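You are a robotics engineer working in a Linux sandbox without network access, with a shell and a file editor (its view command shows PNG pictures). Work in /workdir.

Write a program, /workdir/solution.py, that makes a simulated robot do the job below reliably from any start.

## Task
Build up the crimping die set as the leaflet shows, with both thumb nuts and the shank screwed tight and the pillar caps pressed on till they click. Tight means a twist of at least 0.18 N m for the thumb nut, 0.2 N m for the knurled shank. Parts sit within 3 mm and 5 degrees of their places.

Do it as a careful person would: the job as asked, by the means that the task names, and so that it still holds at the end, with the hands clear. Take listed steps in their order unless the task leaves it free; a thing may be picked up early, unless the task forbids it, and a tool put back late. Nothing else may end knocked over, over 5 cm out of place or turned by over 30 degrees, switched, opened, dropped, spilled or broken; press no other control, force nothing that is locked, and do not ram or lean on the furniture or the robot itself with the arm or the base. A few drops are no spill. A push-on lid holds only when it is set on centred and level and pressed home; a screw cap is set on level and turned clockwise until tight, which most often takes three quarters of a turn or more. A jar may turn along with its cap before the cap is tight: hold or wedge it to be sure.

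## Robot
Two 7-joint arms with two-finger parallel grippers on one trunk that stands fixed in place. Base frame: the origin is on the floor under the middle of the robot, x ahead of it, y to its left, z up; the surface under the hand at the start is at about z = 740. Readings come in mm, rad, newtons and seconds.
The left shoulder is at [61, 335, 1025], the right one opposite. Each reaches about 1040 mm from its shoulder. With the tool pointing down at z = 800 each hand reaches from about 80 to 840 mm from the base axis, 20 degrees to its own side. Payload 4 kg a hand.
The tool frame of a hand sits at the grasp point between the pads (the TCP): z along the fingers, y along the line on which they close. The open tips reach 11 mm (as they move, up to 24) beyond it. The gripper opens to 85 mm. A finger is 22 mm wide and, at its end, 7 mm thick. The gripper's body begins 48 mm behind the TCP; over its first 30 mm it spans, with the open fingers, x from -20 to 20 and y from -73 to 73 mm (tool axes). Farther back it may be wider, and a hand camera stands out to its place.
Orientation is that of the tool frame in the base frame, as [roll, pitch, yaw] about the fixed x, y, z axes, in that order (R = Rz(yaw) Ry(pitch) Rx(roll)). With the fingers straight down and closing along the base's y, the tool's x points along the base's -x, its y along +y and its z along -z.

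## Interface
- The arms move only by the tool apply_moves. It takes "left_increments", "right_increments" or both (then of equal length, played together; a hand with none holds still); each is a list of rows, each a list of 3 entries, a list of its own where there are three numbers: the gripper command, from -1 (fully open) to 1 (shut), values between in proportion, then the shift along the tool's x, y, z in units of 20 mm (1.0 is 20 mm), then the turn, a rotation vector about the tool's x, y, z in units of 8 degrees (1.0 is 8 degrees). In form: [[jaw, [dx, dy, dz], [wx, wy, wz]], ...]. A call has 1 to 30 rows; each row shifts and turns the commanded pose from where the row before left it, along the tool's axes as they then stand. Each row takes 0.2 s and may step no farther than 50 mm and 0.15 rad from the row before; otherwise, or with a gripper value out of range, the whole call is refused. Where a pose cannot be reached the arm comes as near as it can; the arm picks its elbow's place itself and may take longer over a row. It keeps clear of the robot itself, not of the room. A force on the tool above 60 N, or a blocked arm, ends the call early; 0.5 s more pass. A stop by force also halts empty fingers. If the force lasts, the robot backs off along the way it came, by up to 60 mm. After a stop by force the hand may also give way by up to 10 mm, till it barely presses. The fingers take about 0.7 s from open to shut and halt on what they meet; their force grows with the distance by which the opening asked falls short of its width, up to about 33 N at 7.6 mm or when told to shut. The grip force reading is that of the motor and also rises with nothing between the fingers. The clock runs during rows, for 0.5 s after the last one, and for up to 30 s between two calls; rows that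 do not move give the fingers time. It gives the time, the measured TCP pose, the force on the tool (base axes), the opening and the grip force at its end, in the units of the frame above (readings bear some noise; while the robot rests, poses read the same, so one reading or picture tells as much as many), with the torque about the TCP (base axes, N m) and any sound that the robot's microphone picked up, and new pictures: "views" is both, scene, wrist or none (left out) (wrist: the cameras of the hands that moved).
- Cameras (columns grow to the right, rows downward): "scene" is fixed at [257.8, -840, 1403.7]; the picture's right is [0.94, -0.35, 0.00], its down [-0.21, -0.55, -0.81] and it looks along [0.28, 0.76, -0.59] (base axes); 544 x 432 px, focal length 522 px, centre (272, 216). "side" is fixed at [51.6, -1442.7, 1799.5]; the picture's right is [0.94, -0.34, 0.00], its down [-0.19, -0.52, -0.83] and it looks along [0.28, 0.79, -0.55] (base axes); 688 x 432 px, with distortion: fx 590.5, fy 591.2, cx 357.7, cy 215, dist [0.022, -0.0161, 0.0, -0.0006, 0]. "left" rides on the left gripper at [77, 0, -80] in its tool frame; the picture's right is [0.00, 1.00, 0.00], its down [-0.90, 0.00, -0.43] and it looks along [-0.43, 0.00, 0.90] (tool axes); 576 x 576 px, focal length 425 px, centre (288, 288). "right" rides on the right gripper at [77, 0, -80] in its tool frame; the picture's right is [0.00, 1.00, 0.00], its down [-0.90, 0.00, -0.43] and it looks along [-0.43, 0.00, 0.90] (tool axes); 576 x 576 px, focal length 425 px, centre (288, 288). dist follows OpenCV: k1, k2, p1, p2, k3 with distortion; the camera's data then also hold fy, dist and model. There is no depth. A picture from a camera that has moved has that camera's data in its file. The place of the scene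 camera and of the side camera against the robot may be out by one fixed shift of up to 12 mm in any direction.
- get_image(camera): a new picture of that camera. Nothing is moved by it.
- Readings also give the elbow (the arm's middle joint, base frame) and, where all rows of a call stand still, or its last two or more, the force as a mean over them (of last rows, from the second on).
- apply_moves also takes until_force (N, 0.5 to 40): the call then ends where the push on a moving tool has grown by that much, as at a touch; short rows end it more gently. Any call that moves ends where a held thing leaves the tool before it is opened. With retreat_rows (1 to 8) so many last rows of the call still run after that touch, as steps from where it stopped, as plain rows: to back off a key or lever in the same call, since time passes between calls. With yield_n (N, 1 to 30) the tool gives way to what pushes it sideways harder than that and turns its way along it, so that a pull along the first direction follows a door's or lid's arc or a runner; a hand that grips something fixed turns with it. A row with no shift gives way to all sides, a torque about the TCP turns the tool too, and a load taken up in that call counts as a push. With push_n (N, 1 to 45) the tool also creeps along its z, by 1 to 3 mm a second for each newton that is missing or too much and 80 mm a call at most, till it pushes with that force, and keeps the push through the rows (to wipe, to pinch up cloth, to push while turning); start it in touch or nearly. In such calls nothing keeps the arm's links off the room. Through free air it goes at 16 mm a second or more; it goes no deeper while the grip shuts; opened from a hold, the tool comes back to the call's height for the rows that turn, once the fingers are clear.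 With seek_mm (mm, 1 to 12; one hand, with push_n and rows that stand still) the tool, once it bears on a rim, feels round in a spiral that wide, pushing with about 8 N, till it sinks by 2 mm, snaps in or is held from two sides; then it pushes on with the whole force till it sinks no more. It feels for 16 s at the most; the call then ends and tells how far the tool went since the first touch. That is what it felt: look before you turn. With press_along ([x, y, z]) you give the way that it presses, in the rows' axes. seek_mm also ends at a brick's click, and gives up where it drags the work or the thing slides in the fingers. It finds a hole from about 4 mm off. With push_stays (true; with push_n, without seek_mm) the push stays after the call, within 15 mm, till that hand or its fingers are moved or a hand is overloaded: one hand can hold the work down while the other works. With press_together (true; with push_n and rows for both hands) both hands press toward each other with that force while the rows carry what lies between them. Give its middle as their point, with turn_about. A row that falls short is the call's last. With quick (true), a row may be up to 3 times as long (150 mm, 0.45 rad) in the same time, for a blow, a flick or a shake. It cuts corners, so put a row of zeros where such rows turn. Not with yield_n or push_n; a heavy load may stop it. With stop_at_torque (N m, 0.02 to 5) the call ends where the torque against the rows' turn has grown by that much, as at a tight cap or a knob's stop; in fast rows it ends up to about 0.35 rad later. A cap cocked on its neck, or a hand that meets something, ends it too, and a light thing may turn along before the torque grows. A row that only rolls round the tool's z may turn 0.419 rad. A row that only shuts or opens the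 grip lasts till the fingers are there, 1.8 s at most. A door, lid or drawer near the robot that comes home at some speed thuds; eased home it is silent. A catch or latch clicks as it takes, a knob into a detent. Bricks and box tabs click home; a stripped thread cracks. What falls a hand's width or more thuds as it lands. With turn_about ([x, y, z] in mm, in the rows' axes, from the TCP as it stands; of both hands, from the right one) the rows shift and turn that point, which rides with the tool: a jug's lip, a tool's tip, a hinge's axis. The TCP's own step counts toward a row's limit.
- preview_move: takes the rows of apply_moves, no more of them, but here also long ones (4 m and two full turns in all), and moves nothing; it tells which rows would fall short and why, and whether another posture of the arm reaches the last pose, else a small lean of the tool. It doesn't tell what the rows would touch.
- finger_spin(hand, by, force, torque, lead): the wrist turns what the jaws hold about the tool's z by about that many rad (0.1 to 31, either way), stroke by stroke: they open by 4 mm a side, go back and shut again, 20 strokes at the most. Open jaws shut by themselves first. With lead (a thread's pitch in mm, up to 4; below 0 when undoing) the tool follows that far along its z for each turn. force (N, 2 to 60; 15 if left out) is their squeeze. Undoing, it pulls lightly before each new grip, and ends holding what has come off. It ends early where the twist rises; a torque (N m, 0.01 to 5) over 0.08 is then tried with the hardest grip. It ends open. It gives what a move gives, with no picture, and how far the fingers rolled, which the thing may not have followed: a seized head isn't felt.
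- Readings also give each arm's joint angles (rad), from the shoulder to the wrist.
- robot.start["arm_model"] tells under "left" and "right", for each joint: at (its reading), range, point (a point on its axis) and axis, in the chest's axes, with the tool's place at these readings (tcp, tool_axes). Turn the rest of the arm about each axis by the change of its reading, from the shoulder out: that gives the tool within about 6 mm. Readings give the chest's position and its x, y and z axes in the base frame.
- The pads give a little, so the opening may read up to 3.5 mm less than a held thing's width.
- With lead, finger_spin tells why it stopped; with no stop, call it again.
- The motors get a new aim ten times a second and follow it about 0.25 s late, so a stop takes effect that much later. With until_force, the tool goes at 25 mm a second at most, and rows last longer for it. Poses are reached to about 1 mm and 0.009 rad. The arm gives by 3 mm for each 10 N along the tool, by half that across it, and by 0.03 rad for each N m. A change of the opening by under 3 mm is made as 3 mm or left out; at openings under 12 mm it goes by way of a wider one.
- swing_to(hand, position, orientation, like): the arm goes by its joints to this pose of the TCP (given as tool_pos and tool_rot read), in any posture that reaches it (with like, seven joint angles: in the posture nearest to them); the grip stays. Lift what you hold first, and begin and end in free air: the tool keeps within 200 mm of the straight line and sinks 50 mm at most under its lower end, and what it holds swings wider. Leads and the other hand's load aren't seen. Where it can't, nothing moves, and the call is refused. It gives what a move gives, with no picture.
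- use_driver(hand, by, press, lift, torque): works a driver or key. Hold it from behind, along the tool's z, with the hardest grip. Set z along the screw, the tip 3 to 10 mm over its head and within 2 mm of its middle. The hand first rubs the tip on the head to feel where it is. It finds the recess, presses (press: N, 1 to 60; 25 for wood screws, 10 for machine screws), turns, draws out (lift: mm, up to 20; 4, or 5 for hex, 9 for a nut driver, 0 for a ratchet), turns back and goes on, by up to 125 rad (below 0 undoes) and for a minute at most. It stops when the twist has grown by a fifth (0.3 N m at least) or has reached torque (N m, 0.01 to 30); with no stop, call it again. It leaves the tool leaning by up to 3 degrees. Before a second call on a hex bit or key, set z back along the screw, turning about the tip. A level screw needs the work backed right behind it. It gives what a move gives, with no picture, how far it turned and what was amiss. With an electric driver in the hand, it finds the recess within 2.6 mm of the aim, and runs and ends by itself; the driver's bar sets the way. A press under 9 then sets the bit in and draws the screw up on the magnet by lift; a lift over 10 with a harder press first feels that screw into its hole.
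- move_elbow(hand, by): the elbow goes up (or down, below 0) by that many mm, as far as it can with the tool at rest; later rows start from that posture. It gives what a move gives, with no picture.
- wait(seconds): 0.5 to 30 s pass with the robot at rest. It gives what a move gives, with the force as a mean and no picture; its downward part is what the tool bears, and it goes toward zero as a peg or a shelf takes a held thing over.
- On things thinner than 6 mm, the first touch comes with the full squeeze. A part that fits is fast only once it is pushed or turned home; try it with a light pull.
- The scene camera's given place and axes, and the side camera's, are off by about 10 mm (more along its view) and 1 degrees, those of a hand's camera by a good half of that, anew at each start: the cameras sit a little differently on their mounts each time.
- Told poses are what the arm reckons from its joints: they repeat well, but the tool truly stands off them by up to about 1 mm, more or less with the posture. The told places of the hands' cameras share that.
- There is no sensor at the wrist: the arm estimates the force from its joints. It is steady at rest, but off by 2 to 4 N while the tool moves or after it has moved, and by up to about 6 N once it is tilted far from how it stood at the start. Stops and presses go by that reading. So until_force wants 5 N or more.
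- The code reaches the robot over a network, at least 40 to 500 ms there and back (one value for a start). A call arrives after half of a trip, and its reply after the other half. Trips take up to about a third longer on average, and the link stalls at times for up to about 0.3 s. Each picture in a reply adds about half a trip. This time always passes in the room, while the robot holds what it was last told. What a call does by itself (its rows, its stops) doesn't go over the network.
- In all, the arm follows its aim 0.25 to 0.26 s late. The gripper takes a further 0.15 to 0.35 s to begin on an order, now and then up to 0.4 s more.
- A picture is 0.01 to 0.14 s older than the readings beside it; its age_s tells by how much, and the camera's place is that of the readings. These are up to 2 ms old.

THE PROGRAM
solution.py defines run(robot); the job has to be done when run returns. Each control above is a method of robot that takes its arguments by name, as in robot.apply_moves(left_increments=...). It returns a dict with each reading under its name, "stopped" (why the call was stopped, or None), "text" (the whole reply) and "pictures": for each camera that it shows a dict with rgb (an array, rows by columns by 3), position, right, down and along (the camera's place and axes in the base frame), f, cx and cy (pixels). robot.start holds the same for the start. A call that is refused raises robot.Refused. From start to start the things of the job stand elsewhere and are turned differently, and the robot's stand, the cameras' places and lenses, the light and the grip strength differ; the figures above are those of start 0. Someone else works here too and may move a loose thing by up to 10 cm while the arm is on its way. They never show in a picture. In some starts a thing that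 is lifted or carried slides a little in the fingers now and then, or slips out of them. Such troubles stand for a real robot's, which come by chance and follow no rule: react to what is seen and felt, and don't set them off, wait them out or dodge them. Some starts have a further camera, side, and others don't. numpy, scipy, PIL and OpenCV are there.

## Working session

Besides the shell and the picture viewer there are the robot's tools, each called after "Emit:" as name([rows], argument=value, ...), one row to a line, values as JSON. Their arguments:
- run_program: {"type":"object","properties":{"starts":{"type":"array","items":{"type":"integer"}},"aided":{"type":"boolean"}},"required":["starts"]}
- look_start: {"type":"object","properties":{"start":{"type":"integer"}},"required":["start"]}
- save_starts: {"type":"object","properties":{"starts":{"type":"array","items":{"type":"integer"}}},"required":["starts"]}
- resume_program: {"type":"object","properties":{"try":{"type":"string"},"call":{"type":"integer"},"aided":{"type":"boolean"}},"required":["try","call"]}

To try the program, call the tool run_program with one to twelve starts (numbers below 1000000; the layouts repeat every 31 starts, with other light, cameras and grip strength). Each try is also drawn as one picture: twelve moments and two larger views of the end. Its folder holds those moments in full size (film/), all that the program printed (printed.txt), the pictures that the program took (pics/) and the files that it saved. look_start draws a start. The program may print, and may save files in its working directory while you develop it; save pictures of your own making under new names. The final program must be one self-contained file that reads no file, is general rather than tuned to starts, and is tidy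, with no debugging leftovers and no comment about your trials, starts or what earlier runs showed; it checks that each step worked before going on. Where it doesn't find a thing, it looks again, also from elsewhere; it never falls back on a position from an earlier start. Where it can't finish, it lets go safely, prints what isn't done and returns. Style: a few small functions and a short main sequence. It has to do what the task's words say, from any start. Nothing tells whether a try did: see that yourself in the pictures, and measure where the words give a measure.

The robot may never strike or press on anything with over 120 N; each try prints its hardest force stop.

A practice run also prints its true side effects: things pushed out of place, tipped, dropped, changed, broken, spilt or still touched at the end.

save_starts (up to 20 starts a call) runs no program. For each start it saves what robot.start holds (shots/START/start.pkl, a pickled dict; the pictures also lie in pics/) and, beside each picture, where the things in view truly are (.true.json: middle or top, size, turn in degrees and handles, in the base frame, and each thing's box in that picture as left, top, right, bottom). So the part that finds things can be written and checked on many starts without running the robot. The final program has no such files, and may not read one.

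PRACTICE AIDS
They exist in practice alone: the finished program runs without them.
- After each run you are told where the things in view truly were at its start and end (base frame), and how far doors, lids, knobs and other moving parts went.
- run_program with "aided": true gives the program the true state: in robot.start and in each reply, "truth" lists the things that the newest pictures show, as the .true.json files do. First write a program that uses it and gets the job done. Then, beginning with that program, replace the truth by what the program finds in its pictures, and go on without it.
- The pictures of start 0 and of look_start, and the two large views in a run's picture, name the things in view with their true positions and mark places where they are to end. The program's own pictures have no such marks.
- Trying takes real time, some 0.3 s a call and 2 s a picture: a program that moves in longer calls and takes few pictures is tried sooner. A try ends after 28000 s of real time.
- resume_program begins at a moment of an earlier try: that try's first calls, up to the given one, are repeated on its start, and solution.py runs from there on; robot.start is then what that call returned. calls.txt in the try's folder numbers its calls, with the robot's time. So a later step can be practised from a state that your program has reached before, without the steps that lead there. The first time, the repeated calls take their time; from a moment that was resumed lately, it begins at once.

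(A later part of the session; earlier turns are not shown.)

```bash
cd /workdir/dev; cat chaos.py; echo ----; cat c1.py; echo ----; cat rs.py; echo ----; cat rs_x.py; echo ---; cat load.py; cat ed.py
```

```text
# dev only: drop parts on purpose to practise the recovery
_tr=Bench.travel;_rng=np.random.default_rng();_n={}
def _travel(b,arm,end,load=None):
    over=load and b.shoe.distance(end[None,:3,3]*(1,1,0)+(0,0,750))<30
    if over and _rng.random()<CHAOS and _n.setdefault(len(b.built),0)<1:
        _n[len(b.built)]+=1
        P=sum(b.route(arm,arm.aim,end,load),[]);P=[q for p0,p1 in zip(P,P[1:]) for q in glide(p0,p1,10)]
        ok=[i for i,p in enumerate(P) if i>4 and (b.shoe.distance(p[None,:3,3]*(1,1,0)+(0,0,750))<15)==OVER] or [len(P)-1]
        i=_rng.choice(ok);arm.fly(P[:i:2]+[P[i]]);note('DROP',load.kind.name,i,len(P));arm.grip(arm.opening+6);arm.follow([arm.aim]*3);arm.grip(SHUT)
        raise Setback('dropped')
    _tr(b,arm,end,load)
Bench.travel=_travel
----
CHAOS,OVER=0.4,True
----
# rs.py N run:call ... : dev build that resumes from saved bench states and installs N more parts
from th import *
import subprocess
S={}
for x in sys.argv[2:]:
    D,c=x.split(':');D='../runs/'+D;st=max((s for s in states(D) if s['n']<=int(c)),key=lambda s:s['n']);R=records(D)
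    clock=[r['clock'] for n,k,r in R[:st['n']+1] if 'clock' in r][-1]
    S[clock]=(st,R[0][2]['arm_model']);print(D,st['n'],R[st['n']][0],clock,len(st['built']))
open('rs_x.py','w').write(f'''
_S=pickle.loads({pickle.dumps(S)!r})
def run(robot):
    st,model=_S[min(_S,key=lambda c:abs(c-robot.start['clock']))];robot.start['arm_model']=model
    _R[0]=robot=Rec(robot);K={{k.name:k for k in (SHOE,STAND,BOARD,FOOT,*PARTS)}}
    b=Bench.__new__(Bench);b.arms=[Arm(robot,n) for n in('right','left')]
    for a in b.arms: a.mount_error=st['mount'][a.side];a.aim,a.jaws=st['aim'][a.side]
    (b.shoe,),b.built,b.loose,b.leaflet=([Thing(K[n],p) for n,p in st[k]] for k in('shoe','built','loose','leaflet'));b.floor=b.shoe.pose[2,3]
    try:
        if globals().get('SURVEY'): b.survey(goals(b)[len(b.built)])
        for goal in goals(b)[len(b.built):][:{sys.argv[1]}]: install(b,goal)
        print('ok',[(t['name'],t['tilt']) for t in robot.last.get('truth',[]) if t.get('tilt')]);builtins.print([(t['name'],t['tilt']) for t in robot.last.get('truth',[]) if t.get('tilt')])
    except Setback as e: print('Stopped',e)
    for a in b.arms: b.withdraw(a)
''')
subprocess.run('sh mk.sh rs_x.py',shell=True)
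----

_S=pickle.loads(b'\x80\x04\x95\xb2p\x00\x00\x00\x00\x00\x00}\x94(G@{\x19\x99\x99\x99\x99\x9a}\x94(\x8c\x01n\x94K\xd1\x8c\x05mount\x94}\x94(\x8c\x05right\x94\x8c\x16numpy._core.multiarray\x94\x8c\x0c_reconstruct\x94\x93\x94\x8c\x05numpy\x94\x8c\x07ndarray\x94\x93\x94K\x00\x85\x94C\x01b\x94\x87\x94R\x94(K\x01K\x04K\x04\x86\x94h\t\x8c\x05dtype\x94\x93\x94\x8c\x02f8\x94\x89\x88\x87\x94R\x94(K\x03\x8c\x01<\x94NNNJ\xff\xff\xff\xffJ\xff\xff\xff\xffK\x00t\x94b\x89C\x80%X\xfa\x84\xe6\xff\xef?\xd7\xa4T\xc9\xff;p\xbf\xe2\xdb\xabm\xce\x02h?P\xa2\xd8Y\x98\xfa\r\xc0\x11Q!\x0f\x071p?\xfbz\xbcE\xe2\xff\xef?\x05\xb94\x9e\xaf8m?w\x83\xc0R\xfb\x7f\xf3\xbf\xac\xbc*c^ h\xbf\x97\xad\xf6\xf7K m\xbf}\xe3K\xa6\xe9\xff\xef?\x96\xf6?\xac\x9d\xcb\x0e\xc0\x00\x00\x00\x00\x00\x00\x00\x00\x00\x00\x00\x00\x00\x00\x00\x00\x00\x00\x00\x00\x00\x00\x00\x00\x00\x00\x00\x00\x00\x00\xf0?\x94t\x94b\x8c\x04left\x94h\x08h\x0bK\x00\x85\x94h\r\x87\x94R\x94(K\x01K\x04K\x04\x86\x94h\x15\x89C\x80\x95\x06;\xb9\x0f\xff\xef?!\xce\xc1\x88\xdd\xd9\x81\xbfe\xb0\x0f\x99nX\x89\xbfN?h\x0b\x19\xf0\xfc\xbf%R\x8fF2\x1e\x82?\x18!\xbd\xf89\xff\xef?e`y_P\x89\x85?\xc94\xd70\x04\'\x1e@)\x9aRt\xc3\'\x89?\xfb\x03\xbdM\x15\xc2\x85\xbfS\x9a\x15n\xeb\xfe\xef?AS\x18o\'\x96\x18@\x00\x00\x00\x00\x00\x00\x00\x00\x00\x00\x00\x00\x00\x00\x00\x00\x00\x00\x00\x00\x00\x00\x00\x00\x00\x00\x00\x00\x00\x00\xf0?\x94t\x94bu\x8c\x03aim\x94}\x94(h\x05h\x08h\x0bK\x00\x85\x94h\r\x87\x94R\x94(K\x01K\x04K\x04\x86\x94h\x15\x89C\x80\x07\\\x143&\xa6\x91\xbc\x00\x00\x00\x00\x00\x00\xf0?H]\x8a\x85\xcewC9\x00\x00\x00\x00\x00@z@\x00\x00\x00\x00\x00\x00\xf0?\x07\\\x143&\xa6\x91<\x07\\\x143&\xa6\xa1\xbc\x00\x00\x00\x00\x00\x00y\xc0\x07\\\x143&\xa6\xa1\xbc\x00\x00\x00\x00\x00\x00\x00\x00\x00\x00\x00\x00\x00\x00\xf0\xbf\x00\x00\x00\x00\x00\x90\x90@\x00\x00\x00\x00\x00\x00\x00\x00\x00\x00\x00\x00\x00\x00\x00\x00\x00\x00\x00\x00\x00\x00\x00\x00\x00\x00\x00\x00\x00\x00\xf0?\x94t\x94bG@U@\x00\x00\x00\x00\x00\x86\x94h\x1ah\x08h\x0bK\x00\x85\x94h\r\x87\x94R\x94(K\x01K\x04K\x04\x86\x94h\x15\x89C\x80\x07\\\x143&\xa6\x91\xbc\x00\x00\x00\x00\x00\x00\xf0\xbfH]\x8a\x85\xcewC9\x00\x00\x00\x00\x00@z@\x00\x00\x00\x00\x00\x00\xf0\xbf\x07\\\x143&\xa6\x91<\x07\\\x143&\xa6\xa1<\x00\x00\x00\x00\x00\x00y@\x07\\\x143&\xa6\xa1\xbc\x00\x00\x00\x00\x00\x00\x00\x00\x00\x00\x00\x00\x00\x00\xf0\xbf\x00\x00\x00\x00\x00\x90\x90@\x00\x00\x00\x00\x00\x00\x00\x00\x00\x00\x00\x00\x00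\x00\x00\x00\x00\x00\x00\x00\x00\x00\x00\x00\x00\x00\x00\x00\x00\x00\xf0?\x94t\x94bG@U@\x00\x00\x00\x00\x00\x86\x94u\x8c\x04shoe\x94]\x94\x8c\x08die shoe\x94h\x08h\x0bK\x00\x85\x94h\r\x87\x94R\x94(K\x01K\x04K\x04\x86\x94h\x15\x89C\x80\xddn\xca\xa28UR?\x8e\xa3\xe7\xaf\xfe\xff\xef?\x00\x00\x00\x00\x00\x00\x00\x00\x92V\x8f\x11.\xda\x84@\x8e\xa3\xe7\xaf\xfe\xff\xef\xbf\xddn\xca\xa28UR?\x00\x00\x00\x00\x00\x00\x00\x00\x101\xd4&\xba\x03Y\xc0\x00\x00\x00\x00\x00\x00\x00\x00\x00\x00\x00\x00\x00\x00\x00\x00\x00\x00\x00\x00\x00\x00\xf0?\xa7\x99\\\x84\xc1 \x87@\x00\x00\x00\x00\x00\x00\x00\x00\x00\x00\x00\x00\x00\x00\x00\x00\x00\x00\x00\x00\x00\x00\x00\x00\x00\x00\x00\x00\x00\x00\xf0?\x94t\x94b\x86\x94a\x8c\x05built\x94]\x94(\x8c\rgrooved anvil\x94h\x08h\x0bK\x00\x85\x94h\r\x87\x94R\x94(K\x01K\x04K\x04\x86\x94h\x15\x89C\x80\xddn\xca\xa28UR?\x8e\xa3\xe7\xaf\xfe\xff\xef?\x00\x00\x00\x00\x00\x00\x00\x00E)K\xa1\xfbi\x85@\x8e\xa3\xe7\xaf\xfe\xff\xef\xbf\xddn\xca\xa28UR?\x00\x00\x00\x00\x00\x00\x00\x00\xb8\xee\x9cbp\x82S\xc0\x00\x00\x00\x00\x00\x00\x00\x00\x00\x00\x00\x00\x00\x00\x00\x00\x00\x00\x00\x00\x00\x00\xf0?\xa7\x99\\\x84\xc1\x80\x87@\x00\x00\x00\x00\x00\x00\x00\x00\x00\x00\x00\x00\x00\x00\x00\x00\x00\x00\x00\x00\x00\x00\x00\x00\x00\x00\x00\x00\x00\x00\xf0?\x94t\x94b\x86\x94h=h\x08h\x0bK\x00\x85\x94h\r\x87\x94R\x94(K\x01K\x04K\x04\x86\x94h\x15\x89C\x80\xddn\xca\xa28UR?\x8e\xa3\xe7\xaf\xfe\xff\xef?\x00\x00\x00\x00\x00\x00\x00\x00\x9f\xa8\x02v`j\x85@\x8e\xa3\xe7\xaf\xfe\xff\xef\xbf\xddn\xca\xa28UR?\x00\x00\x00\x00\x00\x00\x00\x00\xf1\x8e\x14\xefo\x82^\xc0\x00\x00\x00\x00\x00\x00\x00\x00\x00\x00\x00\x00\x00\x00\x00\x00\x00\x00\x00\x00\x00\x00\xf0?\xa7\x99\\\x84\xc1\x80\x87@\x00\x00\x00\x00\x00\x00\x00\x00\x00\x00\x00\x00\x00\x00\x00\x00\x00\x00\x00\x00\x00\x00\x00\x00\x00\x00\x00\x00\x00\x00\xf0?\x94t\x94b\x86\x94e\x8c\x05loose\x94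]\x94(\x8c\x0ered pillar cap\x94h\x08h\x0bK\x00\x85\x94h\r\x87\x94R\x94(K\x01K\x04K\x04\x86\x94h\x15\x89C\x80\t\xfb\xfd\xff\xff\xff\xef?\xfa)\x0e\xa7K\xb4\xd6>\xb3q\xd5T\x03}\x93\xbe\x94\xea\x8b\xa9\xf6\x88\x86@is\x8b\xa8K\xb4\xd6\xbem\xfc\xfd\xff\xff\xff\xef? \xce\x1d\xfa\x8e\x90s\xbe\x07T1Io"q\xc0\x92\x81\xa0\x98\x01}\x93>y\xb3\x9b\xa1\xaa\x90s>l\xfe\xff\xff\xff\xff\xef?c\xbbx\x97\xc1 \x87@\x00\x00\x00\x00\x00\x00\x00\x00\x00\x00\x00\x00\x00\x00\x00\x00\x00\x00\x00\x00\x00\x00\x00\x00\x00\x00\x00\x00\x00\x00\xf0?\x94t\x94b\x86\x94\x8c\rbacking plate\x94h\x08h\x0bK\x00\x85\x94h\r\x87\x94R\x94(K\x01K\x04K\x04\x86\x94h\x15\x89C\x80\xa1-\x0f\xb2\xad\xe2\xe6?\x1f\x1aK\x02\xcc]\xe6?a\xe6\xa9o+\xc2\x96\xbeO\xe6\xb8e8H\x82@\xf2\x9dJ\x02\xcc]\xe6\xbf\xc5q\x0e\xb2\xad\xe2\xe6?5\x80o\x8a\x83\xe0\xcd\xbe\x11C\x99\x82\xe9\x82p\xc0Z\xe2\xe4\xcf\x16\xd9\xc2\xbe\x95u\x83\xa4\x04[\xc7>\xd2\x1e\xff\xff\xff\xff\xef?\x11\xf9\xca5\xc2 \x87@\x00\x00\x00\x00\x00\x00\x00\x00\x00\x00\x00\x00\x00\x00\x00\x00\x00\x00\x00\x00\x00\x00\x00\x00\x00\x00\x00\x00\x00\x00\xf0?\x94t\x94b\x86\x94\x8c\rcurling punch\x94h\x08h\x0bK\x00\x85\x94h\r\x87\x94R\x94(K\x01K\x04K\x04\x86\x94h\x15\x89C\x80\xd5\\\xff\xff\xff\xff\xef?\xe7r\xc4\x04T\x8c\xc7\xbe\x04%`\nZ\xd0\xb3\xbe$#\x8a\x80:_\x82@}\x05~]S\x8c\xc7>\x8ec\xff\xff\xff\xff\xef?F\x06;\x8dx\xe2\xb0\xbe\xdc\xc4\xa3f)\xcb{\xc0\x9d6\x94%]\xd0\xb3>A\xb8\x11\xe8t\xe2\xb0>\xa3\xd5\xff\xff\xff\xff\xef?nI\xab\x87\xc1 \x87@\x00\x00\x00\x00\x00\x00\x00\x00\x00\x00\x00\x00\x00\x00\x00\x00\x00\x00\x00\x00\x00\x00\x00\x00\x00\x00\x00\x00\x00\x00\xf0?\x94t\x94b\x86\x94\x8c\x0bpunch plate\x94h\x08h\x0bK\x00\x85\x94h\r\x87\x94R\x94(K\x01K\x04K\x04\x86\x94h\x15\x89C\x80\xcc\x13\xc7\x83\xdc\xb2\xeb?\xbd\xaa\xd1\xecB\x06\xe0?s\xb9`tv\xd3\x82>\x83\xc1\xaa\x1c\x1b\xa8\x86@`\xab\xd1\xecB\x06\xe0\xbf\xce\x11\xc7\x83\xdc\xb2\xeb?\n#=\x88\xbe*\x95>\x1e\xc9\xd7\x84\xaek\x80\xc0b\x95\x7f\xa3\x84\x9dc>_\xae\xc0\x83\x15\t\x97\xbe\xe6\xfd\xff\xff\xff\xff\xef?\xd3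 _c\xc1 \x87@\x00\x00\x00\x00\x00\x00\x00\x00\x00\x00\x00\x00\x00\x00\x00\x00\x00\x00\x00\x00\x00\x00\x00\x00\x00\x00\x00\x00\x00\x00\xf0?\x94t\x94b\x86\x94\x8c\x0cwooden stand\x94h\x08h\x0bK\x00\x85\x94h\r\x87\x94R\x94(K\x01K\x04K\x04\x86\x94h\x15\x89C\x80\x04f\x88\xb8\x8d\xceg?\xa7\x8f\xea$\xf7\xff\xef?\x16\xe0\xb1\xc2\xad\xdc\xde\xbe\x05f%\xfc\xa4\x1b\x88@\xbc \xee$\xf7\xff\xef\xbf\xd23\x02\xb7\x8d\xceg?\xad\xc11\xc7Uu\xb9\xbe\xea\x03\x85\x94\x17\xe9s\xc0\xa0\xb2\xd2rw\x19\xb9\xbe|\xb9\xaeba\xe1\xde>\x07\x1f\xfc\xff\xff\xff\xef?\xef\x1d\x1e\xc8\xc1 \x87@\x00\x00\x00\x00\x00\x00\x00\x00\x00\x00\x00\x00\x00\x00\x00\x00\x00\x00\x00\x00\x00\x00\x00\x00\x00\x00\x00\x00\x00\x00\xf0?\x94t\x94b\x86\x94h^h\x08h\x0bK\x00\x85\x94h\r\x87\x94R\x94(K\x01K\x04K\x04\x86\x94h\x15\x89C\x80\xa1\xac\xff\xff\xff\xff\xef?$\x0b\x1cShu\xc0\xbe|\xc5\xceE\xd5\xa6\xaf\xbeD\xb9\'u\xde&\x85@c\x98a\xe6gu\xc0>z\xb0\xff\xff\xff\xff\xef?\xae\xb1\x01\x800{\xab\xbe\xc6\xca\xfa\xf5r)s\xc0\x12\x87i\xce\xd8\xa6\xaf>4\x91\x1en,{\xab>\x8b\xe4\xff\xff\xff\xff\xef?.A\n\x7f\xc1 \x87@\x00\x00\x00\x00\x00\x00\x00\x00\x00\x00\x00\x00\x00\x00\x00\x00\x00\x00\x00\x00\x00\x00\x00\x00\x00\x00\x00\x00\x00\x00\xf0?\x94t\x94b\x86\x94\x8c\x0fblue die spring\x94h\x08h\x0bK\x00\x85\x94h\r\x87\x94R\x94(K\x01K\x04K\x04\x86\x94h\x15\x89C\x80y\xc9\xff\xff\xff\xff\xef?\x10\xfb\xfa\x8dZ\xe5\xb9\xbe\x0f\xab$\xfb\xbck\xac>\xf8\xf9\xf4I\xe7\x8a\x87@\xc1_L\x8f[\xe5\xb9>\x9a\xc1\xff\xff\xff\xff\xef?\xf6\xd7\xdc\xca\x91\x1b\xb2\xbe\x1df0\xb6u\xe1i\xc0\xb4\xd7OQ\xb9k\xac\xbe\x7f\xb8\xda:\x93\x1b\xb2>\xe4\xde\xff\xff\xff\xff\xef?=\xda2c\xc1 \x87@\x00\x00\x00\x00\x00\x00\x00\x00\x00\x00\x00\x00\x00\x00\x00\x00\x00\x00\x00\x00\x00\x00\x00\x00\x00\x00\x00\x00\x00\x00\xf0?\x94t\x94b\x86\x94hNh\x08h\x0bK\x00\x85\x94h\r\x87\x94R\x94(K\x01K\x04K\x04\x86\x94h\x15\x89C\x80&\x95\xff\xff\xff\xff\xef?\xb8\xd9\xc6\x1f\x14\xab\xc4>+\x01\x88\xc5I\xffp\xbe\x15\x05Y\x9d\xce\x1a~@\xae\x96""\x14\xab\xc4\xbe\xfc\x93\xff\xff\xff\xff\xef?\x99\x81\x98\x0e\x8f\xc2\x91\xbe\xe41\x97t@\'W\xc0\xfb\x86\xfbL>\xffp>=\x16?\xbe\x8f\xc2\x91>\xb5\xfe\xff\xff\xff\xff\xef?.\xf6\xc4\xb0\xc1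 \x87@\x00\x00\x00\x00\x00\x00\x00\x00\x00\x00\x00\x00\x00\x00\x00\x00\x00\x00\x00\x00\x00\x00\x00\x00\x00\x00\x00\x00\x00\x00\xf0?\x94t\x94b\x86\x94\x8c\tthumb nut\x94h\x08h\x0bK\x00\x85\x94h\r\x87\x94R\x94(K\x01K\x04K\x04\x86\x94h\x15\x89C\x80\xcc\xfb\xfb\xff\xff\xff\xef?\xfbQ\xdb\xa0\x02\x08\xe0\xbe\x992}I\x1e\x9e|\xbe\xc6\xf3\x82\x82d]\x80@\xe1)n\xa0\x02\x08\xe0>\xc7\xfb\xfb\xff\xff\xff\xef?\x91E\x02)\xb5\x83~\xbe\xf5\x92\xbc\xc6\xe8\x9f/\xc0x\x9e\xf7\x92-\x9e|>nk\xc5\xd2\xa6\x83~>\x94\xff\xff\xff\xff\xff\xef?N\x19a\xa6\xc1 \x87@\x00\x00\x00\x00\x00\x00\x00\x00\x00\x00\x00\x00\x00\x00\x00\x00\x00\x00\x00\x00\x00\x00\x00\x00\x00\x00\x00\x00\x00\x00\xf0?\x94t\x94b\x86\x94h\x8ch\x08h\x0bK\x00\x85\x94h\r\x87\x94R\x94(K\x01K\x04K\x04\x86\x94h\x15\x89C\x80m\xcf\xfd\xff\xff\xff\xef?\n\x9b\xb4\xeel\xac\xd7>\xdd\x9c_\xe8\x06\nx\xbeK\xd5x\xd2\xa4P\x87@y\xd1w\xeel\xac\xd7\xbe\x8a\xcf\xfd\xff\xff\xff\xef?\xd7\xe2$\xbd\xc4:d>6b\xd7A\x008d@~\x81-\xa6\n\nx>L\xcff\xf4\xb2:d\xbe\xd4\xff\xff\xff\xff\xff\xef?\x88\xc0\x16P\xc1 \x87@\x00\x00\x00\x00\x00\x00\x00\x00\x00\x00\x00\x00\x00\x00\x00\x00\x00\x00\x00\x00\x00\x00\x00\x00\x00\x00\x00\x00\x00\x00\xf0?\x94t\x94b\x86\x94\x8c\rknurled shank\x94h\x08h\x0bK\x00\x85\x94h\r\x87\x94R\x94(K\x01K\x04K\x04\x86\x94h\x15\x89C\x80*\xee\xff\xff\xff\xff\xef?-,\xdaK\xf7c!\xbe\xb9\xbf\x1e\x88S\xe3\xb0\xbec\x9fKD\x12]\x83@\xc1\xf1\xfb\x80`c!>\xbf\xfe\xff\xff\xff\xff\xef?\xf8\xcf*z\xa2\xdb\x91\xbe\xfe\'\xb2u\xbfKo@\xf8\x90E\x88S\xe3\xb0>fx\xdfw\xa2\xdb\x91>\xee\xec\xff\xff\xff\xff\xef?\x84\xe9\xd8R\xc1 \x87@\x00\x00\x00\x00\x00\x00\x00\x00\x00\x00\x00\x00\x00\x00\x00\x00\x00\x00\x00\x00\x00\x00\x00\x00\x00\x00\x00\x00\x00\x00\xf0?\x94t\x94b\x86\x94h}h\x08h\x0bK\x00\x85\x94h\r\x87\x94R\x94(K\x01K\x04K\x04\x86\x94h\x15\x89C\x80#\xbf\xc9\xa3\xe8\xf3\xef?\xfc\t\xe8Y\xc6\xce\xab\xbfak\xee\n}\xeb\x84\xbe\xa3\xfa1p\x17\x9d\x83@\x98V\xe8Y\xc6\xce\xab?&\xab\xc9\xa3\xe8\xf3\xef?B\xad\xfc\x93\xe8\xf1\xb1>\xf8\xeb\xbdg\xe7\x1fv@\xd5\xec\xaf+\x1a/z>\x0c3t\x81|\x0f\xb2\xber\xeb\xff\xff\xff\xff\xef?[\xac`W\xc1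 \x87@\x00\x00\x00\x00\x00\x00\x00\x00\x00\x00\x00\x00\x00\x00\x00\x00\x00\x00\x00\x00\x00\x00\x00\x00\x00\x00\x00\x00\x00\x00\xf0?\x94t\x94b\x86\x94\x8c\x11brass strip guide\x94h\x08h\x0bK\x00\x85\x94h\r\x87\x94R\x94(K\x01K\x04K\x04\x86\x94h\x15\x89C\x80Z\xd7\x8a+8Y\xba?=\xfb^\xdfe\xcb\xcb\xbe\x0c\xbb\xec\x84~\xd4\xef\xbf\x12r\xe0\xf7V\xda\x87@\x1ax\xed\x84~\xd4\xef\xbf\xeb\xf4\\\xbb,\xa8\xad\xbe#7\x88+8Y\xba\xbf{\xf3%\x9b\xe3\xd6\xf8\xbf\xcdj\xf2\x1dz\x0e\xa2\xbe\x1d1\xff\xff\xff\xff\xef?\xba\xab\xbc\xb8\xf6h\xcc\xbe\x8f\x95\xc2\xf1\xf2o\x87@\x00\x00\x00\x00\x00\x00\x00\x00\x00\x00\x00\x00\x00\x00\x00\x00\x00\x00\x00\x00\x00\x00\x00\x00\x00\x00\x00\x00\x00\x00\xf0?\x94t\x94b\x86\x94e\x8c\x07leaflet\x94]\x94(\x8c\x13foot of the leaflet\x94h\x08h\x0bK\x00\x85\x94h\r\x87\x94R\x94(K\x01K\x04K\x04\x86\x94h\x15\x89C\x80\x00\x00\x00\x00\x00\x00\xf0?\x00\x00\x00\x00\x00\x00\x00\x00\x00\x00\x00\x00\x00\x00\x00\x00\x00\x00\x00\x00\x00`\x8b@\x00\x00\x00\x00\x00\x00\x00\x00\x00\x00\x00\x00\x00\x00\xf0?\x00\x00\x00\x00\x00\x00\x00\x00\x00\x00\x00\x00\x00\x80U\xc0\x00\x00\x00\x00\x00\x00\x00\x00\x00\x00\x00\x00\x00\x00\x00\x00\x00\x00\x00\x00\x00\x00\xf0?\xa7\x99\\\x84\xc1 \x87@\x00\x00\x00\x00\x00\x00\x00\x00\x00\x00\x00\x00\x00\x00\x00\x00\x00\x00\x00\x00\x00\x00\x00\x00\x00\x00\x00\x00\x00\x00\xf0?\x94t\x94b\x86\x94h\xb2h\x08h\x0bK\x00\x85\x94h\r\x87\x94R\x94(K\x01K\x04K\x04\x86\x94h\x15\x89C\x80\x01\xdeD+.\x0e\xdd?\x00\x00\x00\x00\x00\x00\x00\x00l,=\x1d \x83\xec\xbf\x00\x00\x00\x00\x00`\x8b@\x00\x00\x00\x00\x00\x00\x00\x00\x00\x00\x00\x00\x00\x00\xf0?\x00\x00\x00\x00\x00\x00\x00\x00\x00\x00\x00\x00\x00\x80U\xc0l,=\x1d \x83\xec?\x00\x00\x00\x00\x00\x00\x00\x00\x01\xdeD+.\x0e\xdd?\xa7\x99\\\x84\xc1 \x87@\x00\x00\x00\x00\x00\x00\x00\x00\x00\x00\x00\x00\x00\x00\x00\x00\x00\x00\x00\x00\x00\x00\x00\x00\x00\x00\x00\x00\x00\x00\xf0?\x94t\x94b\x86\x94eu}\x94(\x8c\x04left\x94}\x94(\x8c\x02at\x94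]\x94(G\xbf\xb8\xccx\xe9\xf6\xa9?G?\xd0\xc1T\xc9\x85\xf0oG\xbf\xe4\x83\x90B\xd8\xc2\xa4G?\xf8\x9en\xebp&\x03G?\xc4T6\xb8\xf9\xb11G?\xf6GZ1\xa4\xbd\xbaG@\x04\xacLYt\xe6\\e\x8c\x05range\x94]\x94(]\x94(G\xc0\x08oD\x91)\x88\x90G@\x08oD\x91)\x88\x90e]\x94(G\xc0\x01\x97\xc6\xfb\xd2s\xd6G@\x01\x97\xc6\xfb\xd2s\xd6e]\x94(G\xc0\x08oD\x91)\x88\x90G@\x08oD\x91)\x88\x90e]\x94(G?\xa1\xdf\xb98\x9bR\x00G@\x04>\xef< truncated 59722 characters >x94R\x94(K\x01K\x04K\x04\x86\x94j%\x04\x00\x00\x89C\x80\xf8\xf9\xff\xff\xff\xff\xef?\x9c@5\xff\n\x15\x82\xbev\xe9C|V\x1e\xa3\xbe\xd8G\x06q\xc0\xd0\x86@\xa3H\x87\xbc\n\x15\x82>\xa3\xff\xff\xff\xff\xff\xef?\xc4\xad\x8f\x1a\xcf\xe6k\xbe\x81l\xc6\xe5{cx\xc0\xa2\xf44\x80V\x1e\xa3>D\xea&g\xcc\xe6k>>\xfa\xff\xff\xff\xff\xef?\x9c\xc5\xd8\xd6\x12\x1f\x87@\x00\x00\x00\x00\x00\x00\x00\x00\x00\x00\x00\x00\x00\x00\x00\x00\x00\x00\x00\x00\x00\x00\x00\x00\x00\x00\x00\x00\x00\x00\xf0?\x94t\x94b\x86\x94\x8c\x0cwooden stand\x94h\x08h\x0bK\x00\x85\x94h\r\x87\x94R\x94(K\x01K\x04K\x04\x86\x94j%\x04\x00\x00\x89C\x80\x82#E.\x08\x1dM?\x0b\x18\x17,\xff\xff\xef\xbf\xc8\x01\xdc\xbf\x1c6\xdc\xbe\xc9\xe6\xf7\x96P\x8f\x86@\xd31\x1a,\xff\xff\xef?\xba+\x8a/\x08\x1dM?K\xce=\x84\xba\xd7\x96\xbe\x89\xcfUT\xd3\x89k\xc0\xbb\x8d6vd>\x97>\xd6\x1b#\xe4\xc85\xdc\xbe\x15\xe2\xfc\xff\xff\xff\xef?3`\xcc\xb5\x12\x1f\x87@\x00\x00\x00\x00\x00\x00\x00\x00\x00\x00\x00\x00\x00\x00\x00\x00\x00\x00\x00\x00\x00\x00\x00\x00\x00\x00\x00\x00\x00\x00\xf0?\x94t\x94b\x86\x94\x8c\rcurling punch\x94h\x08h\x0bK\x00\x85\x94h\r\x87\x94R\x94(K\x01K\x04K\x04\x86\x94j%\x04\x00\x00\x89C\x80\xf6g\xfe\xff\xff\xff\xef?\xd5hmN\x142\xd4\xbe\x92\xed\x92ab\xbfz>\na\xba\x18I\x86\x87@=\xea\xfaO\x142\xd4>Fg\xfe\xff\xff\xff\xef?\xd5\xea}\xd1\x0b\xb9\x8d\xbe\x84?"\x94\xff%p\xc0\x066f\x9fO\xbfz\xbe\x18\xd0\xda\t\x10\xb9\x8d>\xf6\xfe\xff\xff\xff\xff\xef?m\xaa\x97\xae\x12\x1f\x87@\x00\x00\x00\x00\x00\x00\x00\x00\x00\x00\x00\x00\x00\x00\x00\x00\x00\x00\x00\x00\x00\x00\x00\x00\x00\x00\x00\x00\x00\x00\xf0?\x94t\x94b\x86\x94j|\x04\x00\x00h\x08h\x0bK\x00\x85\x94h\r\x87\x94R\x94(K\x01K\x04K\x04\x86\x94j%\x04\x00\x00\x89C\x80#\xc0\xfe\xff\xff\xff\xef?\x05[\xc8\xb2\x02&\xd1\xbe\x05\x17\xca\t\x05P\xb4\xbeh\xeb\xcex\x83\x1b\x84@\x9e\xf5n\x96\x02&\xd1>\xfb\xd7\xfe\xff\xff\xff\xef?\xa5\x93\xde\xdd\x9cT\x96\xbe\xb5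)\x0b\xfe2\rh\xc0h\x91\xb8\x88\x06P\xb4> \x05\x97\x18\x87T\x96>F\xe4\xff\xff\xff\xff\xef?\x99#\x97\xb5\x12\x1f\x87@\x00\x00\x00\x00\x00\x00\x00\x00\x00\x00\x00\x00\x00\x00\x00\x00\x00\x00\x00\x00\x00\x00\x00\x00\x00\x00\x00\x00\x00\x00\xf0?\x94t\x94b\x86\x94\x8c\rknurled shank\x94h\x08h\x0bK\x00\x85\x94h\r\x87\x94R\x94(K\x01K\x04K\x04\x86\x94j%\x04\x00\x00\x89C\x80?\xfb\xff\xff\xff\xff\xef?(\x14aV\x92h\x99>\xf9\xf9\x058\xbc\xdc\x97\xbe66\xf6\xcb\xa1\xecz@\x15Y\xae\xbb\x92h\x99\xbeZ\xfc\xff\xff\xff\xff\xef?F\xa0\xdd\x93)\xfb\x90\xbeS\x90t\xbb\xc3w9@\xf0C(\xcc\xbb\xdc\x97>\x97\x0cq+*\xfb\x90>\xa7\xfc\xff\xff\xff\xff\xef?\xcb\xfc2\x8d\x12\x1f\x87@\x00\x00\x00\x00\x00\x00\x00\x00\x00\x00\x00\x00\x00\x00\x00\x00\x00\x00\x00\x00\x00\x00\x00\x00\x00\x00\x00\x00\x00\x00\xf0?\x94t\x94b\x86\x94\x8c\rbacking plate\x94h\x08h\x0bK\x00\x85\x94h\r\x87\x94R\x94(K\x01K\x04K\x04\x86\x94j%\x04\x00\x00\x89C\x80\xde\xe0H\xa4\xd20\xef\xbf\xb9KJ~\xce\x9a\xcc?\x10\x89\xd3\x12\xb7D\x8b\xbe\xd4\xfe\xa5=\xe5X}@\x80XJ~\xce\x9a\xcc\xbf\xd7\xceH\xa4\xd20\xef\xbfs\xfc\xe8^A\xc4\xb0>#\x9f\xa8\xf2\xb9!]\xc0\x83\xaa\x0b\x95\xfe+[>}\xf0\xbcj\xb4\x1a\xb1>\xb4\xed\xff\xff\xff\xff\xef?\xf0\nZ)\x11\x1f\x87@\x00\x00\x00\x00\x00\x00\x00\x00\x00\x00\x00\x00\x00\x00\x00\x00\x00\x00\x00\x00\x00\x00\x00\x00\x00\x00\x00\x00\x00\x00\xf0?\x94t\x94b\x86\x94\x8c\tthumb nut\x94h\x08h\x0bK\x00\x85\x94h\r\x87\x94R\x94(K\x01K\x04K\x04\x86\x94j%\x04\x00\x00\x89C\x80\x0e\xe0\xfc\xff\xff\xff\xef?\t\xd3O\xb1"H\xdc>\xed4n\xa0\xca\xaep\xbe\x8e\x7fx\x8fr\xaf\x7f@\x1f\x1d\x9b\xb1"H\xdc\xbe\x0c\xe0\xfc\xff\xff\xff\xef?\xe7ns\x1fQ\rr\xbe\x8a\x14\x18{\xd8t4@\xc3Q@\xa6\xc2\xaep>\xed\x00\xb8~X\rr>\xd6\xff\xff\xff\xff\xff\xef?\xf7\xc8x\x8e\x12\x1f\x87@\x00\x00\x00\x00\x00\x00\x00\x00\x00\x00\x00\x00\x00\x00\x00\x00\x00\x00\x00\x00\x00\x00\x00\x00\x00\x00\x00\x00\x00\x00\xf0?\x94t\x94b\x86\x94j\x9b\x04\x00\x00h\x08h\x0bK\x00\x85\x94h\r\x87\x94R\x94(K\x01K\x04K\x04\x86\x94j%\x04\x00\x00\x89C\x80\x08\x8d\xff\xff\xff\xff\xef?DE\xe1\xfdsq\xc5>\'k\x9a\x04\x7f.c\xbe\x95\xe2f#P\x9d{@w^\xdf\xfdsq\xc5\xbe\x0c\x8d\xff\xff\xff\xff\xef?p\xe0\x18W+a\x19>\xe0\xc4\x9b\x81\xbd\x89n@_\xa5\x9d&\x7f.c>\x1e\xee\xef\x82\xc4`\x19\xbe\xfb\xff\xff\xff\xff\xff\xef?K\xec\xe8\xc3\x12\x1f\x87@\x00\x00\x00\x00\x00\x00\x00\x00\x00\x00\x00\x00\x00\x00\x00\x00\x00\x00\x00\x00\x00\x00\x00\x00\x00\x00\x00\x00\x00\x00\xf0?\x94t\x94b\x86\x94\x8c\x0fblue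 die spring\x94h\x08h\x0bK\x00\x85\x94h\r\x87\x94R\x94(K\x01K\x04K\x04\x86\x94j%\x04\x00\x00\x89C\x80\xa4\xe2\xff\xff\xff\xff\xef?\xc6\xc9R\xc4\xc4S\xb5\xbeP\x81\xf6\x0c-\xdf\x8e>\x84R\r\xc0_Z\x87@\xcf\x96\xac\x89\xc4S\xb5>!\xd5\xff\xff\xff\xff\xef?9\xfc\xfb<ne\xae>\x9d\x8f\x95\xc5m\x1ai@\xce\x82\x07.7\xdf\x8e\xbe\x0f\xb0a\x98me\xae\xbe\xa4\xf0\xff\xff\xff\xff\xef?S\x87\xfd\xcd\x12\x1f\x87@\x00\x00\x00\x00\x00\x00\x00\x00\x00\x00\x00\x00\x00\x00\x00\x00\x00\x00\x00\x00\x00\x00\x00\x00\x00\x00\x00\x00\x00\x00\xf0?\x94t\x94b\x86\x94\x8c\x11brass strip guide\x94h\x08h\x0bK\x00\x85\x94h\r\x87\x94R\x94(K\x01K\x04K\x04\x86\x94j%\x04\x00\x00\x89C\x80\xac\x15,\xa9K\t\xeb\xbf\xe4+\xd5V\xb2\x0c\x9c>\xfaD\xeb,L\x1e\xe1\xbf\xcaL\x1a/\xca\xd2\x82@\x151\xeb,L\x1e\xe1\xbf\xb749\x03\xeaa\xc3\xbe\xbd\xb6+\xa9K\t\xeb?\xa31\xf1B\xf6Na@\xc0}\xad\xd4\n\xa0\xad\xbe\x03\x9f\xff\xff\xff\xff\xef?\x1d\xae\xd8}h@\xc2>4\xb46\x08Hn\x87@\x00\x00\x00\x00\x00\x00\x00\x00\x00\x00\x00\x00\x00\x00\x00\x00\x00\x00\x00\x00\x00\x00\x00\x00\x00\x00\x00\x00\x00\x00\xf0?\x94t\x94b\x86\x94j\xaa\x04\x00\x00h\x08h\x0bK\x00\x85\x94h\r\x87\x94R\x94(K\x01K\x04K\x04\x86\x94j%\x04\x00\x00\x89C\x80\t\xf2\xff\xff\xff\xff\xef?y[:w\xb0\x90\xaa>}^\x82\x16Xg\x9b>\x95\xb5\xc40\x9b\xa7\x81@H\x94\x81\xf2\xaf\x90\xaa\xbe\x19\xef\xff\xff\xff\xff\xef?vpu\xd9q_\xa3\xbem\xbcs*5\xb2d@\xc6\xea&\x19Zg\x9b\xbe\xa6mv#q_\xa3>2\xf7\xff\xff\xff\xff\xef?\x17+2\x02\x13\x1f\x87@\x00\x00\x00\x00\x00\x00\x00\x00\x00\x00\x00\x00\x00\x00\x00\x00\x00\x00\x00\x00\x00\x00\x00\x00\x00\x00\x00\x00\x00\x00\xf0?\x94t\x94b\x86\x94e\x8c\x07leaflet\x94]\x94(\x8c\x13foot of the leaflet\x94h\x08h\x0bK\x00\x85\x94h\r\x87\x94R\x94(K\x01K\x04K\x04\x86\x94j%\x04\x00\x00\x89C\x80g\x05\xbfx\x02\xfb\xef?\'\xdc\xf7\xc9X\xde\xa1?\x00\x00\x00\x00\x00\x00\x00\x00\x00\x00\x00\x00\x008\x89@\'\xdc\xf7\xc9X\xde\xa1\xbfg\x05\xbfx\x02\xfb\xef?\x00\x00\x00\x00\x00\x00\x00\x00\x00\x00\x00\x00\x00\xc0T\xc0\x00\x00\x00\x00\x00\x00\x00\x00\x00\x00\x00\x00\x00\x00\x00\x00\x00\x00\x00\x00\x00\x00\xf0?WP\xe3\xaf\x12\x1f\x87@\x00\x00\x00\x00\x00\x00\x00\x00\x00\x00\x00\x00\x00\x00\x00\x00\x00\x00\x00\x00\x00\x00\x00\x00\x00\x00\x00\x00\x00\x00\xf0?\x94t\x94b\x86\x94j\xc1\x04\x00\x00h\x08h\x0bK\x00\x85\x94h\r\x87\x94R\x94(K\x01K\x04K\x04\x86\x94j%\x04\x00\x00\x89C\x80\xa0\x9c\x932\xa6\t\xdd?\'\xdc\xf7\xc9X\xde\xa1?\x96\x88\x00\xd4\xad~\xec\xbf\x00\x00\x00\x00\x008\x89@\x0b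\xda\xa9\x85k9\x90\xbfg\x05\xbfx\x02\xfb\xef?\xcbD\xc0\xb5\x8b\xd7\x9f?\x00\x00\x00\x00\x00\xc0T\xc0l,=\x1d \x83\xec?\x00\x00\x00\x00\x00\x00\x00\x00\x01\xdeD+.\x0e\xdd?WP\xe3\xaf\x12\x1f\x87@\x00\x00\x00\x00\x00\x00\x00\x00\x00\x00\x00\x00\x00\x00\x00\x00\x00\x00\x00\x00\x00\x00\x00\x00\x00\x00\x00\x00\x00\x00\xf0?\x94t\x94b\x86\x94eu}\x94(\x8c\x04left\x94}\x94(\x8c\x02at\x94]\x94(G\xbf\xd7R\xa8C\x80\x88QG?\xd78\xef4\xd6\xa1bG\xbf\xe6\xd2\n\xfa/\x05\xa7G?\xf9$\xd2\xb2\xbf\xdbMG?\xcf*\x06c\xc7O\xb5G?\xf4\xcaW\xa7\x86\xc2\'G@\x06\x11\xc1\x93\xb3\xa6\x8be\x8c\x05range\x94]\x94(]\x94(G\xc0\x08oD\x91)\x88\x90G@\x08oD\x91)\x88\x90e]\x94(G\xc0\x01\x97\xc6\xfb\xd2s\xd6G@\x01\x97\xc6\xfb\xd2s\xd6e]\x94(G\xc0\x08oD\x91)\x88\x90G@\x08oD\x91)\x88\x90e]\x94(G?\xa1\xdf\xb98\x9bR\x00G@\x04>\xef^\xc8\x0cte]\x94(G\xc0\x08oD\x91)\x88\x90G@\x08oD\x91)\x88\x90e]\x94(G\xc0\x00V\x19\x11H\xfd\xa0G@\x00V\x19\x11H\xfd\xa0e]\x94(G\xc0\x08oD\x91)\x88\x90G@\x08oD\x91)\x88\x90ee\x8c\x05point\x94]\x94(]\x94(G@N\x00\x00\x00\x00\x00\x00G@t\xa0\x00\x00\x00\x00\x00G\xc0`\x0c\xcc\xcc\xcc\xcc\xcde]\x94(G@M\x0c\xcc\xcc\xcc\xcc\xcdG@t\xf0\x00\x00\x00\x00\x00G\x00\x00\x00\x00\x00\x00\x00\x00e]\x94(G@_ffffffG@v\xf9\x99\x99\x99\x99\x9aG@h\x96fffffe]\x94(G@h0\x00\x00\x00\x00\x00G@xD\xcc\xcc\xcc\xcc\xcdG@x\xac\xcc\xcc\xcc\xcc\xcde]\x94(G@w\x9c\xcc\xcc\xcc\xcc\xcdG@s9\x99\x99\x99\x99\x9aG@uC33333e]\x94(G@}\x86fffffG@p\xd4\xcc\xcc\xcc\xcc\xcdG@s{33333e]\x94(G@}\x8333333G@p\xd333333G@b\t\x99\x99\x99\x99\x9aee\x8c\x04axis\x94]\x94(]\x94(G\x00\x00\x00\x00\x00\x00\x00\x00G\x00\x00\x00\x00\x00\x00\x00\x00G\xbf\xf0\x00\x00\x00\x00\x00\x00e]\x94(G\xbf\xd6\xd0\xe5`A\x897G?\xed\xe5\xc9\x1d\x14\xe3\xbdG\x00\x00\x00\x00\x00\x00\x00\x00e]\x94(G?\xd5:\x92\xa3\x05S&G?\xc04m\xc5\xd68\x86G?\xed\xea\xb3g\xa0\xf9\te]\x94(G?\xd3P\xb0\xf2{\xb2\xffG?\xed\x96R\xbd<6\x11G\xbf\xcd\xbc\x01\xa3n.\xb2e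]\x94(G?\xec\x98_\x06\xf6\x94FG\xbf\xd6\xfe\xc5m\\\xfa\xadG\xbf\xd18\xef4\xd6\xa1be]\x94(G?\xd7\xdf;dZ\x1c\xacG?\xed\xb0\x89\xa0\'RTG\xbf\x1a6\xe2\xeb\x1cC-e]\x94(G\xbfM}\xbfH\x7f\xcb\x92G?3\xa9*0U2aG\xbf\xf0\x00\x00\x00\x00\x00\x00ee\x8c\x06slides\x94]\x94(\x89\x89\x89\x89\x89\x89\x89e\x8c\x03tcp\x94]\x94(G@}\x80\x00\x00\x00\x00\x00G@p\xd4\xcc\xcc\xcc\xcc\xcdG@\x01\x99\x99\x99\x99\x99\x9ae\x8c\ttool_axes\x94]\x94(]\x94(G\xbf\xf0\x00\x00\x00\x00\x00\x00G\xbfF\xf0\x06\x8d\xb8\xba\xc7G?M}\xbfH\x7f\xcb\x92e]\x94(G\xbfF\xf0\x06\x8d\xb8\xba\xc7G?\xf0\x00\x00\x00\x00\x00\x00G?3\xa9*0U2ae]\x94(G\xbfM}\xbfH\x7f\xcb\x92G?3\xa9*0U2aG\xbf\xf0\x00\x00\x00\x00\x00\x00eeu\x8c\x05right\x94}\x94(j\xd5\x04\x00\x00]\x94(G\xbf\x90\x16H@\xe1q\x9fG?\xd7\xa5\xb9b\x8c\xbd\x12G\xbf\xe7\\\xbb\xc2\xb9M\x94G?\xf6\x8e\xdeT\xb4\x8d;G?\xcfW\xe6p\xe2\xc1+G?\xf7A\x93\xb3\xa6\x8b\x1aG@\x03uTu\xa3\x1aLej\xd7\x04\x00\x00]\x94(]\x94(G\xc0\x08oD\x91)\x88\x90G@\x08oD\x91)\x88\x90e]\x94(G\xc0\x01\x97\xc6\xfb\xd2s\xd6G@\x01\x97\xc6\xfb\xd2s\xd6e]\x94(G\xc0\x08oD\x91)\x88\x90G@\x08oD\x91)\x88\x90e]\x94(G?\xa1\xdf\xb98\x9bR\x00G@\x04>\xef^\xc8\x0cte]\x94(G\xc0\x08oD\x91)\x88\x90G@\x08oD\x91)\x88\x90e]\x94(G\xc0\x00V\x19\x11H\xfd\xa0G@\x00V\x19\x11H\xfd\xa0e]\x94(G\xc0\x08oD\x91)\x88\x90G@\x08oD\x91)\x88\x90eej\xe0\x04\x00\x00]\x94(]\x94(G@N\x00\x00\x00\x00\x00\x00G\xc0t\xa0\x00\x00\x00\x00\x00G\xc0`\x0c\xcc\xcc\xcc\xcc\xcde]\x94(G@M\xf333333G\xc0t\xf6fffffG\x00\x00\x00\x00\x00\x00\x00\x00e]\x94(G@`\xf9\x99\x99\x99\x99\x9aG\xc0unfffffG@h\x86fffffe]\x94(G@i\xf9\x99\x99\x99\x99\x9aG\xc0u4\xcc\xcc\xcc\xcc\xcdG@x\x9efffffe]\x94(G@v\x91\x99\x99\x99\x99\x9aG\xc0h\xf9\x99\x99\x99\x99\x9aG@w333333e]\x94(G@{\x8efffffG\xc0`ffffffG@vnfffffe]\x94(G@{\x8efffffG\xc0`\\\xcc\xcc\xcc\xcc\xcdG@g\xf0\x00\x00\x00\x00\x00eej\xe9\x04\x00\x00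]\x94(]\x94(G\x00\x00\x00\x00\x00\x00\x00\x00G\x00\x00\x00\x00\x00\x00\x00\x00G?\xf0\x00\x00\x00\x00\x00\x00e]\x94(G?\x90-\xe0\r\x1bqvG?\xef\xff.H\xe8\xa7\x1eG\x00\x00\x00\x00\x00\x00\x00\x00e]\x94(G\xbf\xd7\x1a\x9f\xbev\xc8\xb4G?wX\xe2\x19e+\xd4G\xbf\xed\xd7\n=p\xa3\xd7e]\x94(G\xbf\xe3\x85\xf0oiDgG?\xe8($\x0bx\x03GG?\xce\xd2\x88\xcep:\xfbe]\x94(G\xbf\xe8!\x96R\xbd<6G\xbf\xe4\xb0 \xc4\x9b\xa5\xe3G?\xbd\xb8\xba\xc7\x10\xcb)e]\x94(G\xbf\xe4\xd4,<\x9e\xec\xc0G?\xe8K]\xccc\xf1AG\x00\x00\x00\x00\x00\x00\x00\x00e]\x94(G\xbfF\xf0\x06\x8d\xb8\xba\xc7G\xbfC\xa9*0U2aG?\xf0\x00\x00\x00\x00\x00\x00eej\xf2\x04\x00\x00]\x94(\x89\x89\x89\x89\x89\x89\x89ej\xf4\x04\x00\x00]\x94(G@{\x90\x00\x00\x00\x00\x00G\xc0`Y\x99\x99\x99\x99\x9aG@H\xb333333ej\xf6\x04\x00\x00]\x94(]\x94(G\xbf\xf0\x00\x00\x00\x00\x00\x00G?@bM\xd2\xf1\xa9\xfcG\xbfF\xf0\x06\x8d\xb8\xba\xc7e]\x94(G?@bM\xd2\xf1\xa9\xfcG?\xf0\x00\x00\x00\x00\x00\x00G?C\xa9*0U2ae]\x94(G?F\xf0\x06\x8d\xb8\xba\xc7G?C\xa9*0U2aG\xbf\xf0\x00\x00\x00\x00\x00\x00eeuu\x86\x94u.')
def run(robot):
    st,model=_S[min(_S,key=lambda c:abs(c-robot.start['clock']))];robot.start['arm_model']=model
    _R[0]=robot=Rec(robot);K={k.name:k for k in (SHOE,STAND,BOARD,FOOT,*PARTS)}
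    b=Bench.__new__(Bench);b.arms=[Arm(robot,n) for n in('right','left')]
    for a in b.arms: a.mount_error=st['mount'][a.side];a.aim,a.jaws=st['aim'][a.side]
    (b.shoe,),b.built,b.loose,b.leaflet=([Thing(K[n],p) for n,p in st[k]] for k in('shoe','built','loose','leaflet'));b.floor=b.shoe.pose[2,3]
    try:
        if globals().get('SURVEY'): b.survey(goals(b)[len(b.built)])
        for goal in goals(b)[len(b.built):][:1]: install(b,goal)
        print('ok',[(t['name'],t['tilt']) for t in robot.last.get('truth',[]) if t.get('tilt')]);builtins.print([(t['name'],t['tilt']) for t in robot.last.get('truth',[]) if t.get('tilt')])
    except Setback as e: print('Stopped',e)
    for a in b.arms: b.withdraw(a)
---
import glob,pickle,json,time,sys,os
from mont import mont,gam
_src=''.join(open(f).read() for f in sorted(glob.glob('/workdir/dev/src/*.py')))
open('/workdir/dev/sol.py','w').write(_src)
import sol
from sol import *
np.set_printoptions(precision=2,suppress=True,linewidth=200,legacy='1.25')
class FakeArm:
    def __init__(s,pose,opening=85,err=None): s.pose=pose;s.opening=opening;s.mount_error=np.eye(4) if err is None else err
def tool_of(d,n): return frame(d[n+'_tool_pos'],Rotation.from_euler('xyz',d[n+'_tool_rot']))
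def yaw_of(T): return np.degrees(np.arctan2(T[1,0],T[0,0]))
def draw(v,things,sc=1,crop=None,others=(),g=0.7,raw=False,col=(255,255,0)):
    im=cv2.resize(gam(v.rgb,g),None,fx=sc,fy=sc,interpolation=cv2.INTER_CUBIC);N=im.shape[0]
    for t in things:
        uv=v.project(placed(t.pose,t.shape.rims[:,:3])) if raw else v.edges(t,others)[1]
        q=np.round((uv+.5)*sc-.5).astype(int);q=q[(q>=0).all(1)&(q<N).all(1)];im[q[:,1],q[:,0]]=col
    if crop:
        c=np.clip((v.project(things[0].middle)*sc).astype(int),crop//2,N-crop//2);im=im[c[1]-crop//2:c[1]+crop//2,c[0]-crop//2:c[0]+crop//2]
    return np.ascontiguousarray(im[::-1,::-1])
def label(im,t):
    cv2.putText(im,t,(4,16),cv2.FONT_HERSHEY_SIMPLEX,0.5,(255,255,255),1,cv2.LINE_AA);return im
def records(D):
    out=[]
    with open(D+'/rec.pkl','rb') as f:
        while True:
            try: out.append(pickle.load(f))
            except EOFError: break
    files=sorted((f for f in glob.glob(D+'/pics/*.png') if not os.path.basename(f).startswith('000_')),key=lambda f:(int(os.path.basename(f).split('_')[0]),f))
    i=0
    for name,k,r in out:
        for c,p in sorted((r.get('pictures') or {}).items()):
            if name=='start': p['file']=f'{D}/pics/000_{c}.png'
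            else: p['file']=files[i] if i<len(files) else None;i+=1
    return out
def rgb(p): return dict(p,rgb=cv2.imread(p['file'])[...,::-1].copy())
def run_views(D,cal=True):
    R=records(D);arms={n:FakeArm(None) for n in('left','right')};V=[]
    if cal and os.path.exists(D+'/cal.pkl'):
        for n,c in pickle.load(open(D+'/cal.pkl','rb')).items(): arms[n].mount_error=c[0]
    for j,(name,k,r) in enumerate(R):
        for n,a in arms.items():
            a.side=n
            if n+'_tool_pos' in r: a.pose=tool_of(r,n);a.opening=r[n+'_width']
        if name=='get_image' and k['camera'] in arms:
            v=View(arms[k['camera']],rgb(r['pictures'][k['camera']]));v.call=j;V.append(v)
    return V
def sub(f,a,b):
    f='/workdir/dev/'+f;s=open(f).read(); assert s.count(a)==1,(f,a,s.count(a)); open(f,'w').write(s.replace(a,b))
def between(f,a,b,new):
    f='/workdir/dev/'+f;s=open(f).read(); i=s.index(a); j=s.index(b,i+1) if b else len(s); open(f,'w').write(s[:i]+new+s[j:])
```

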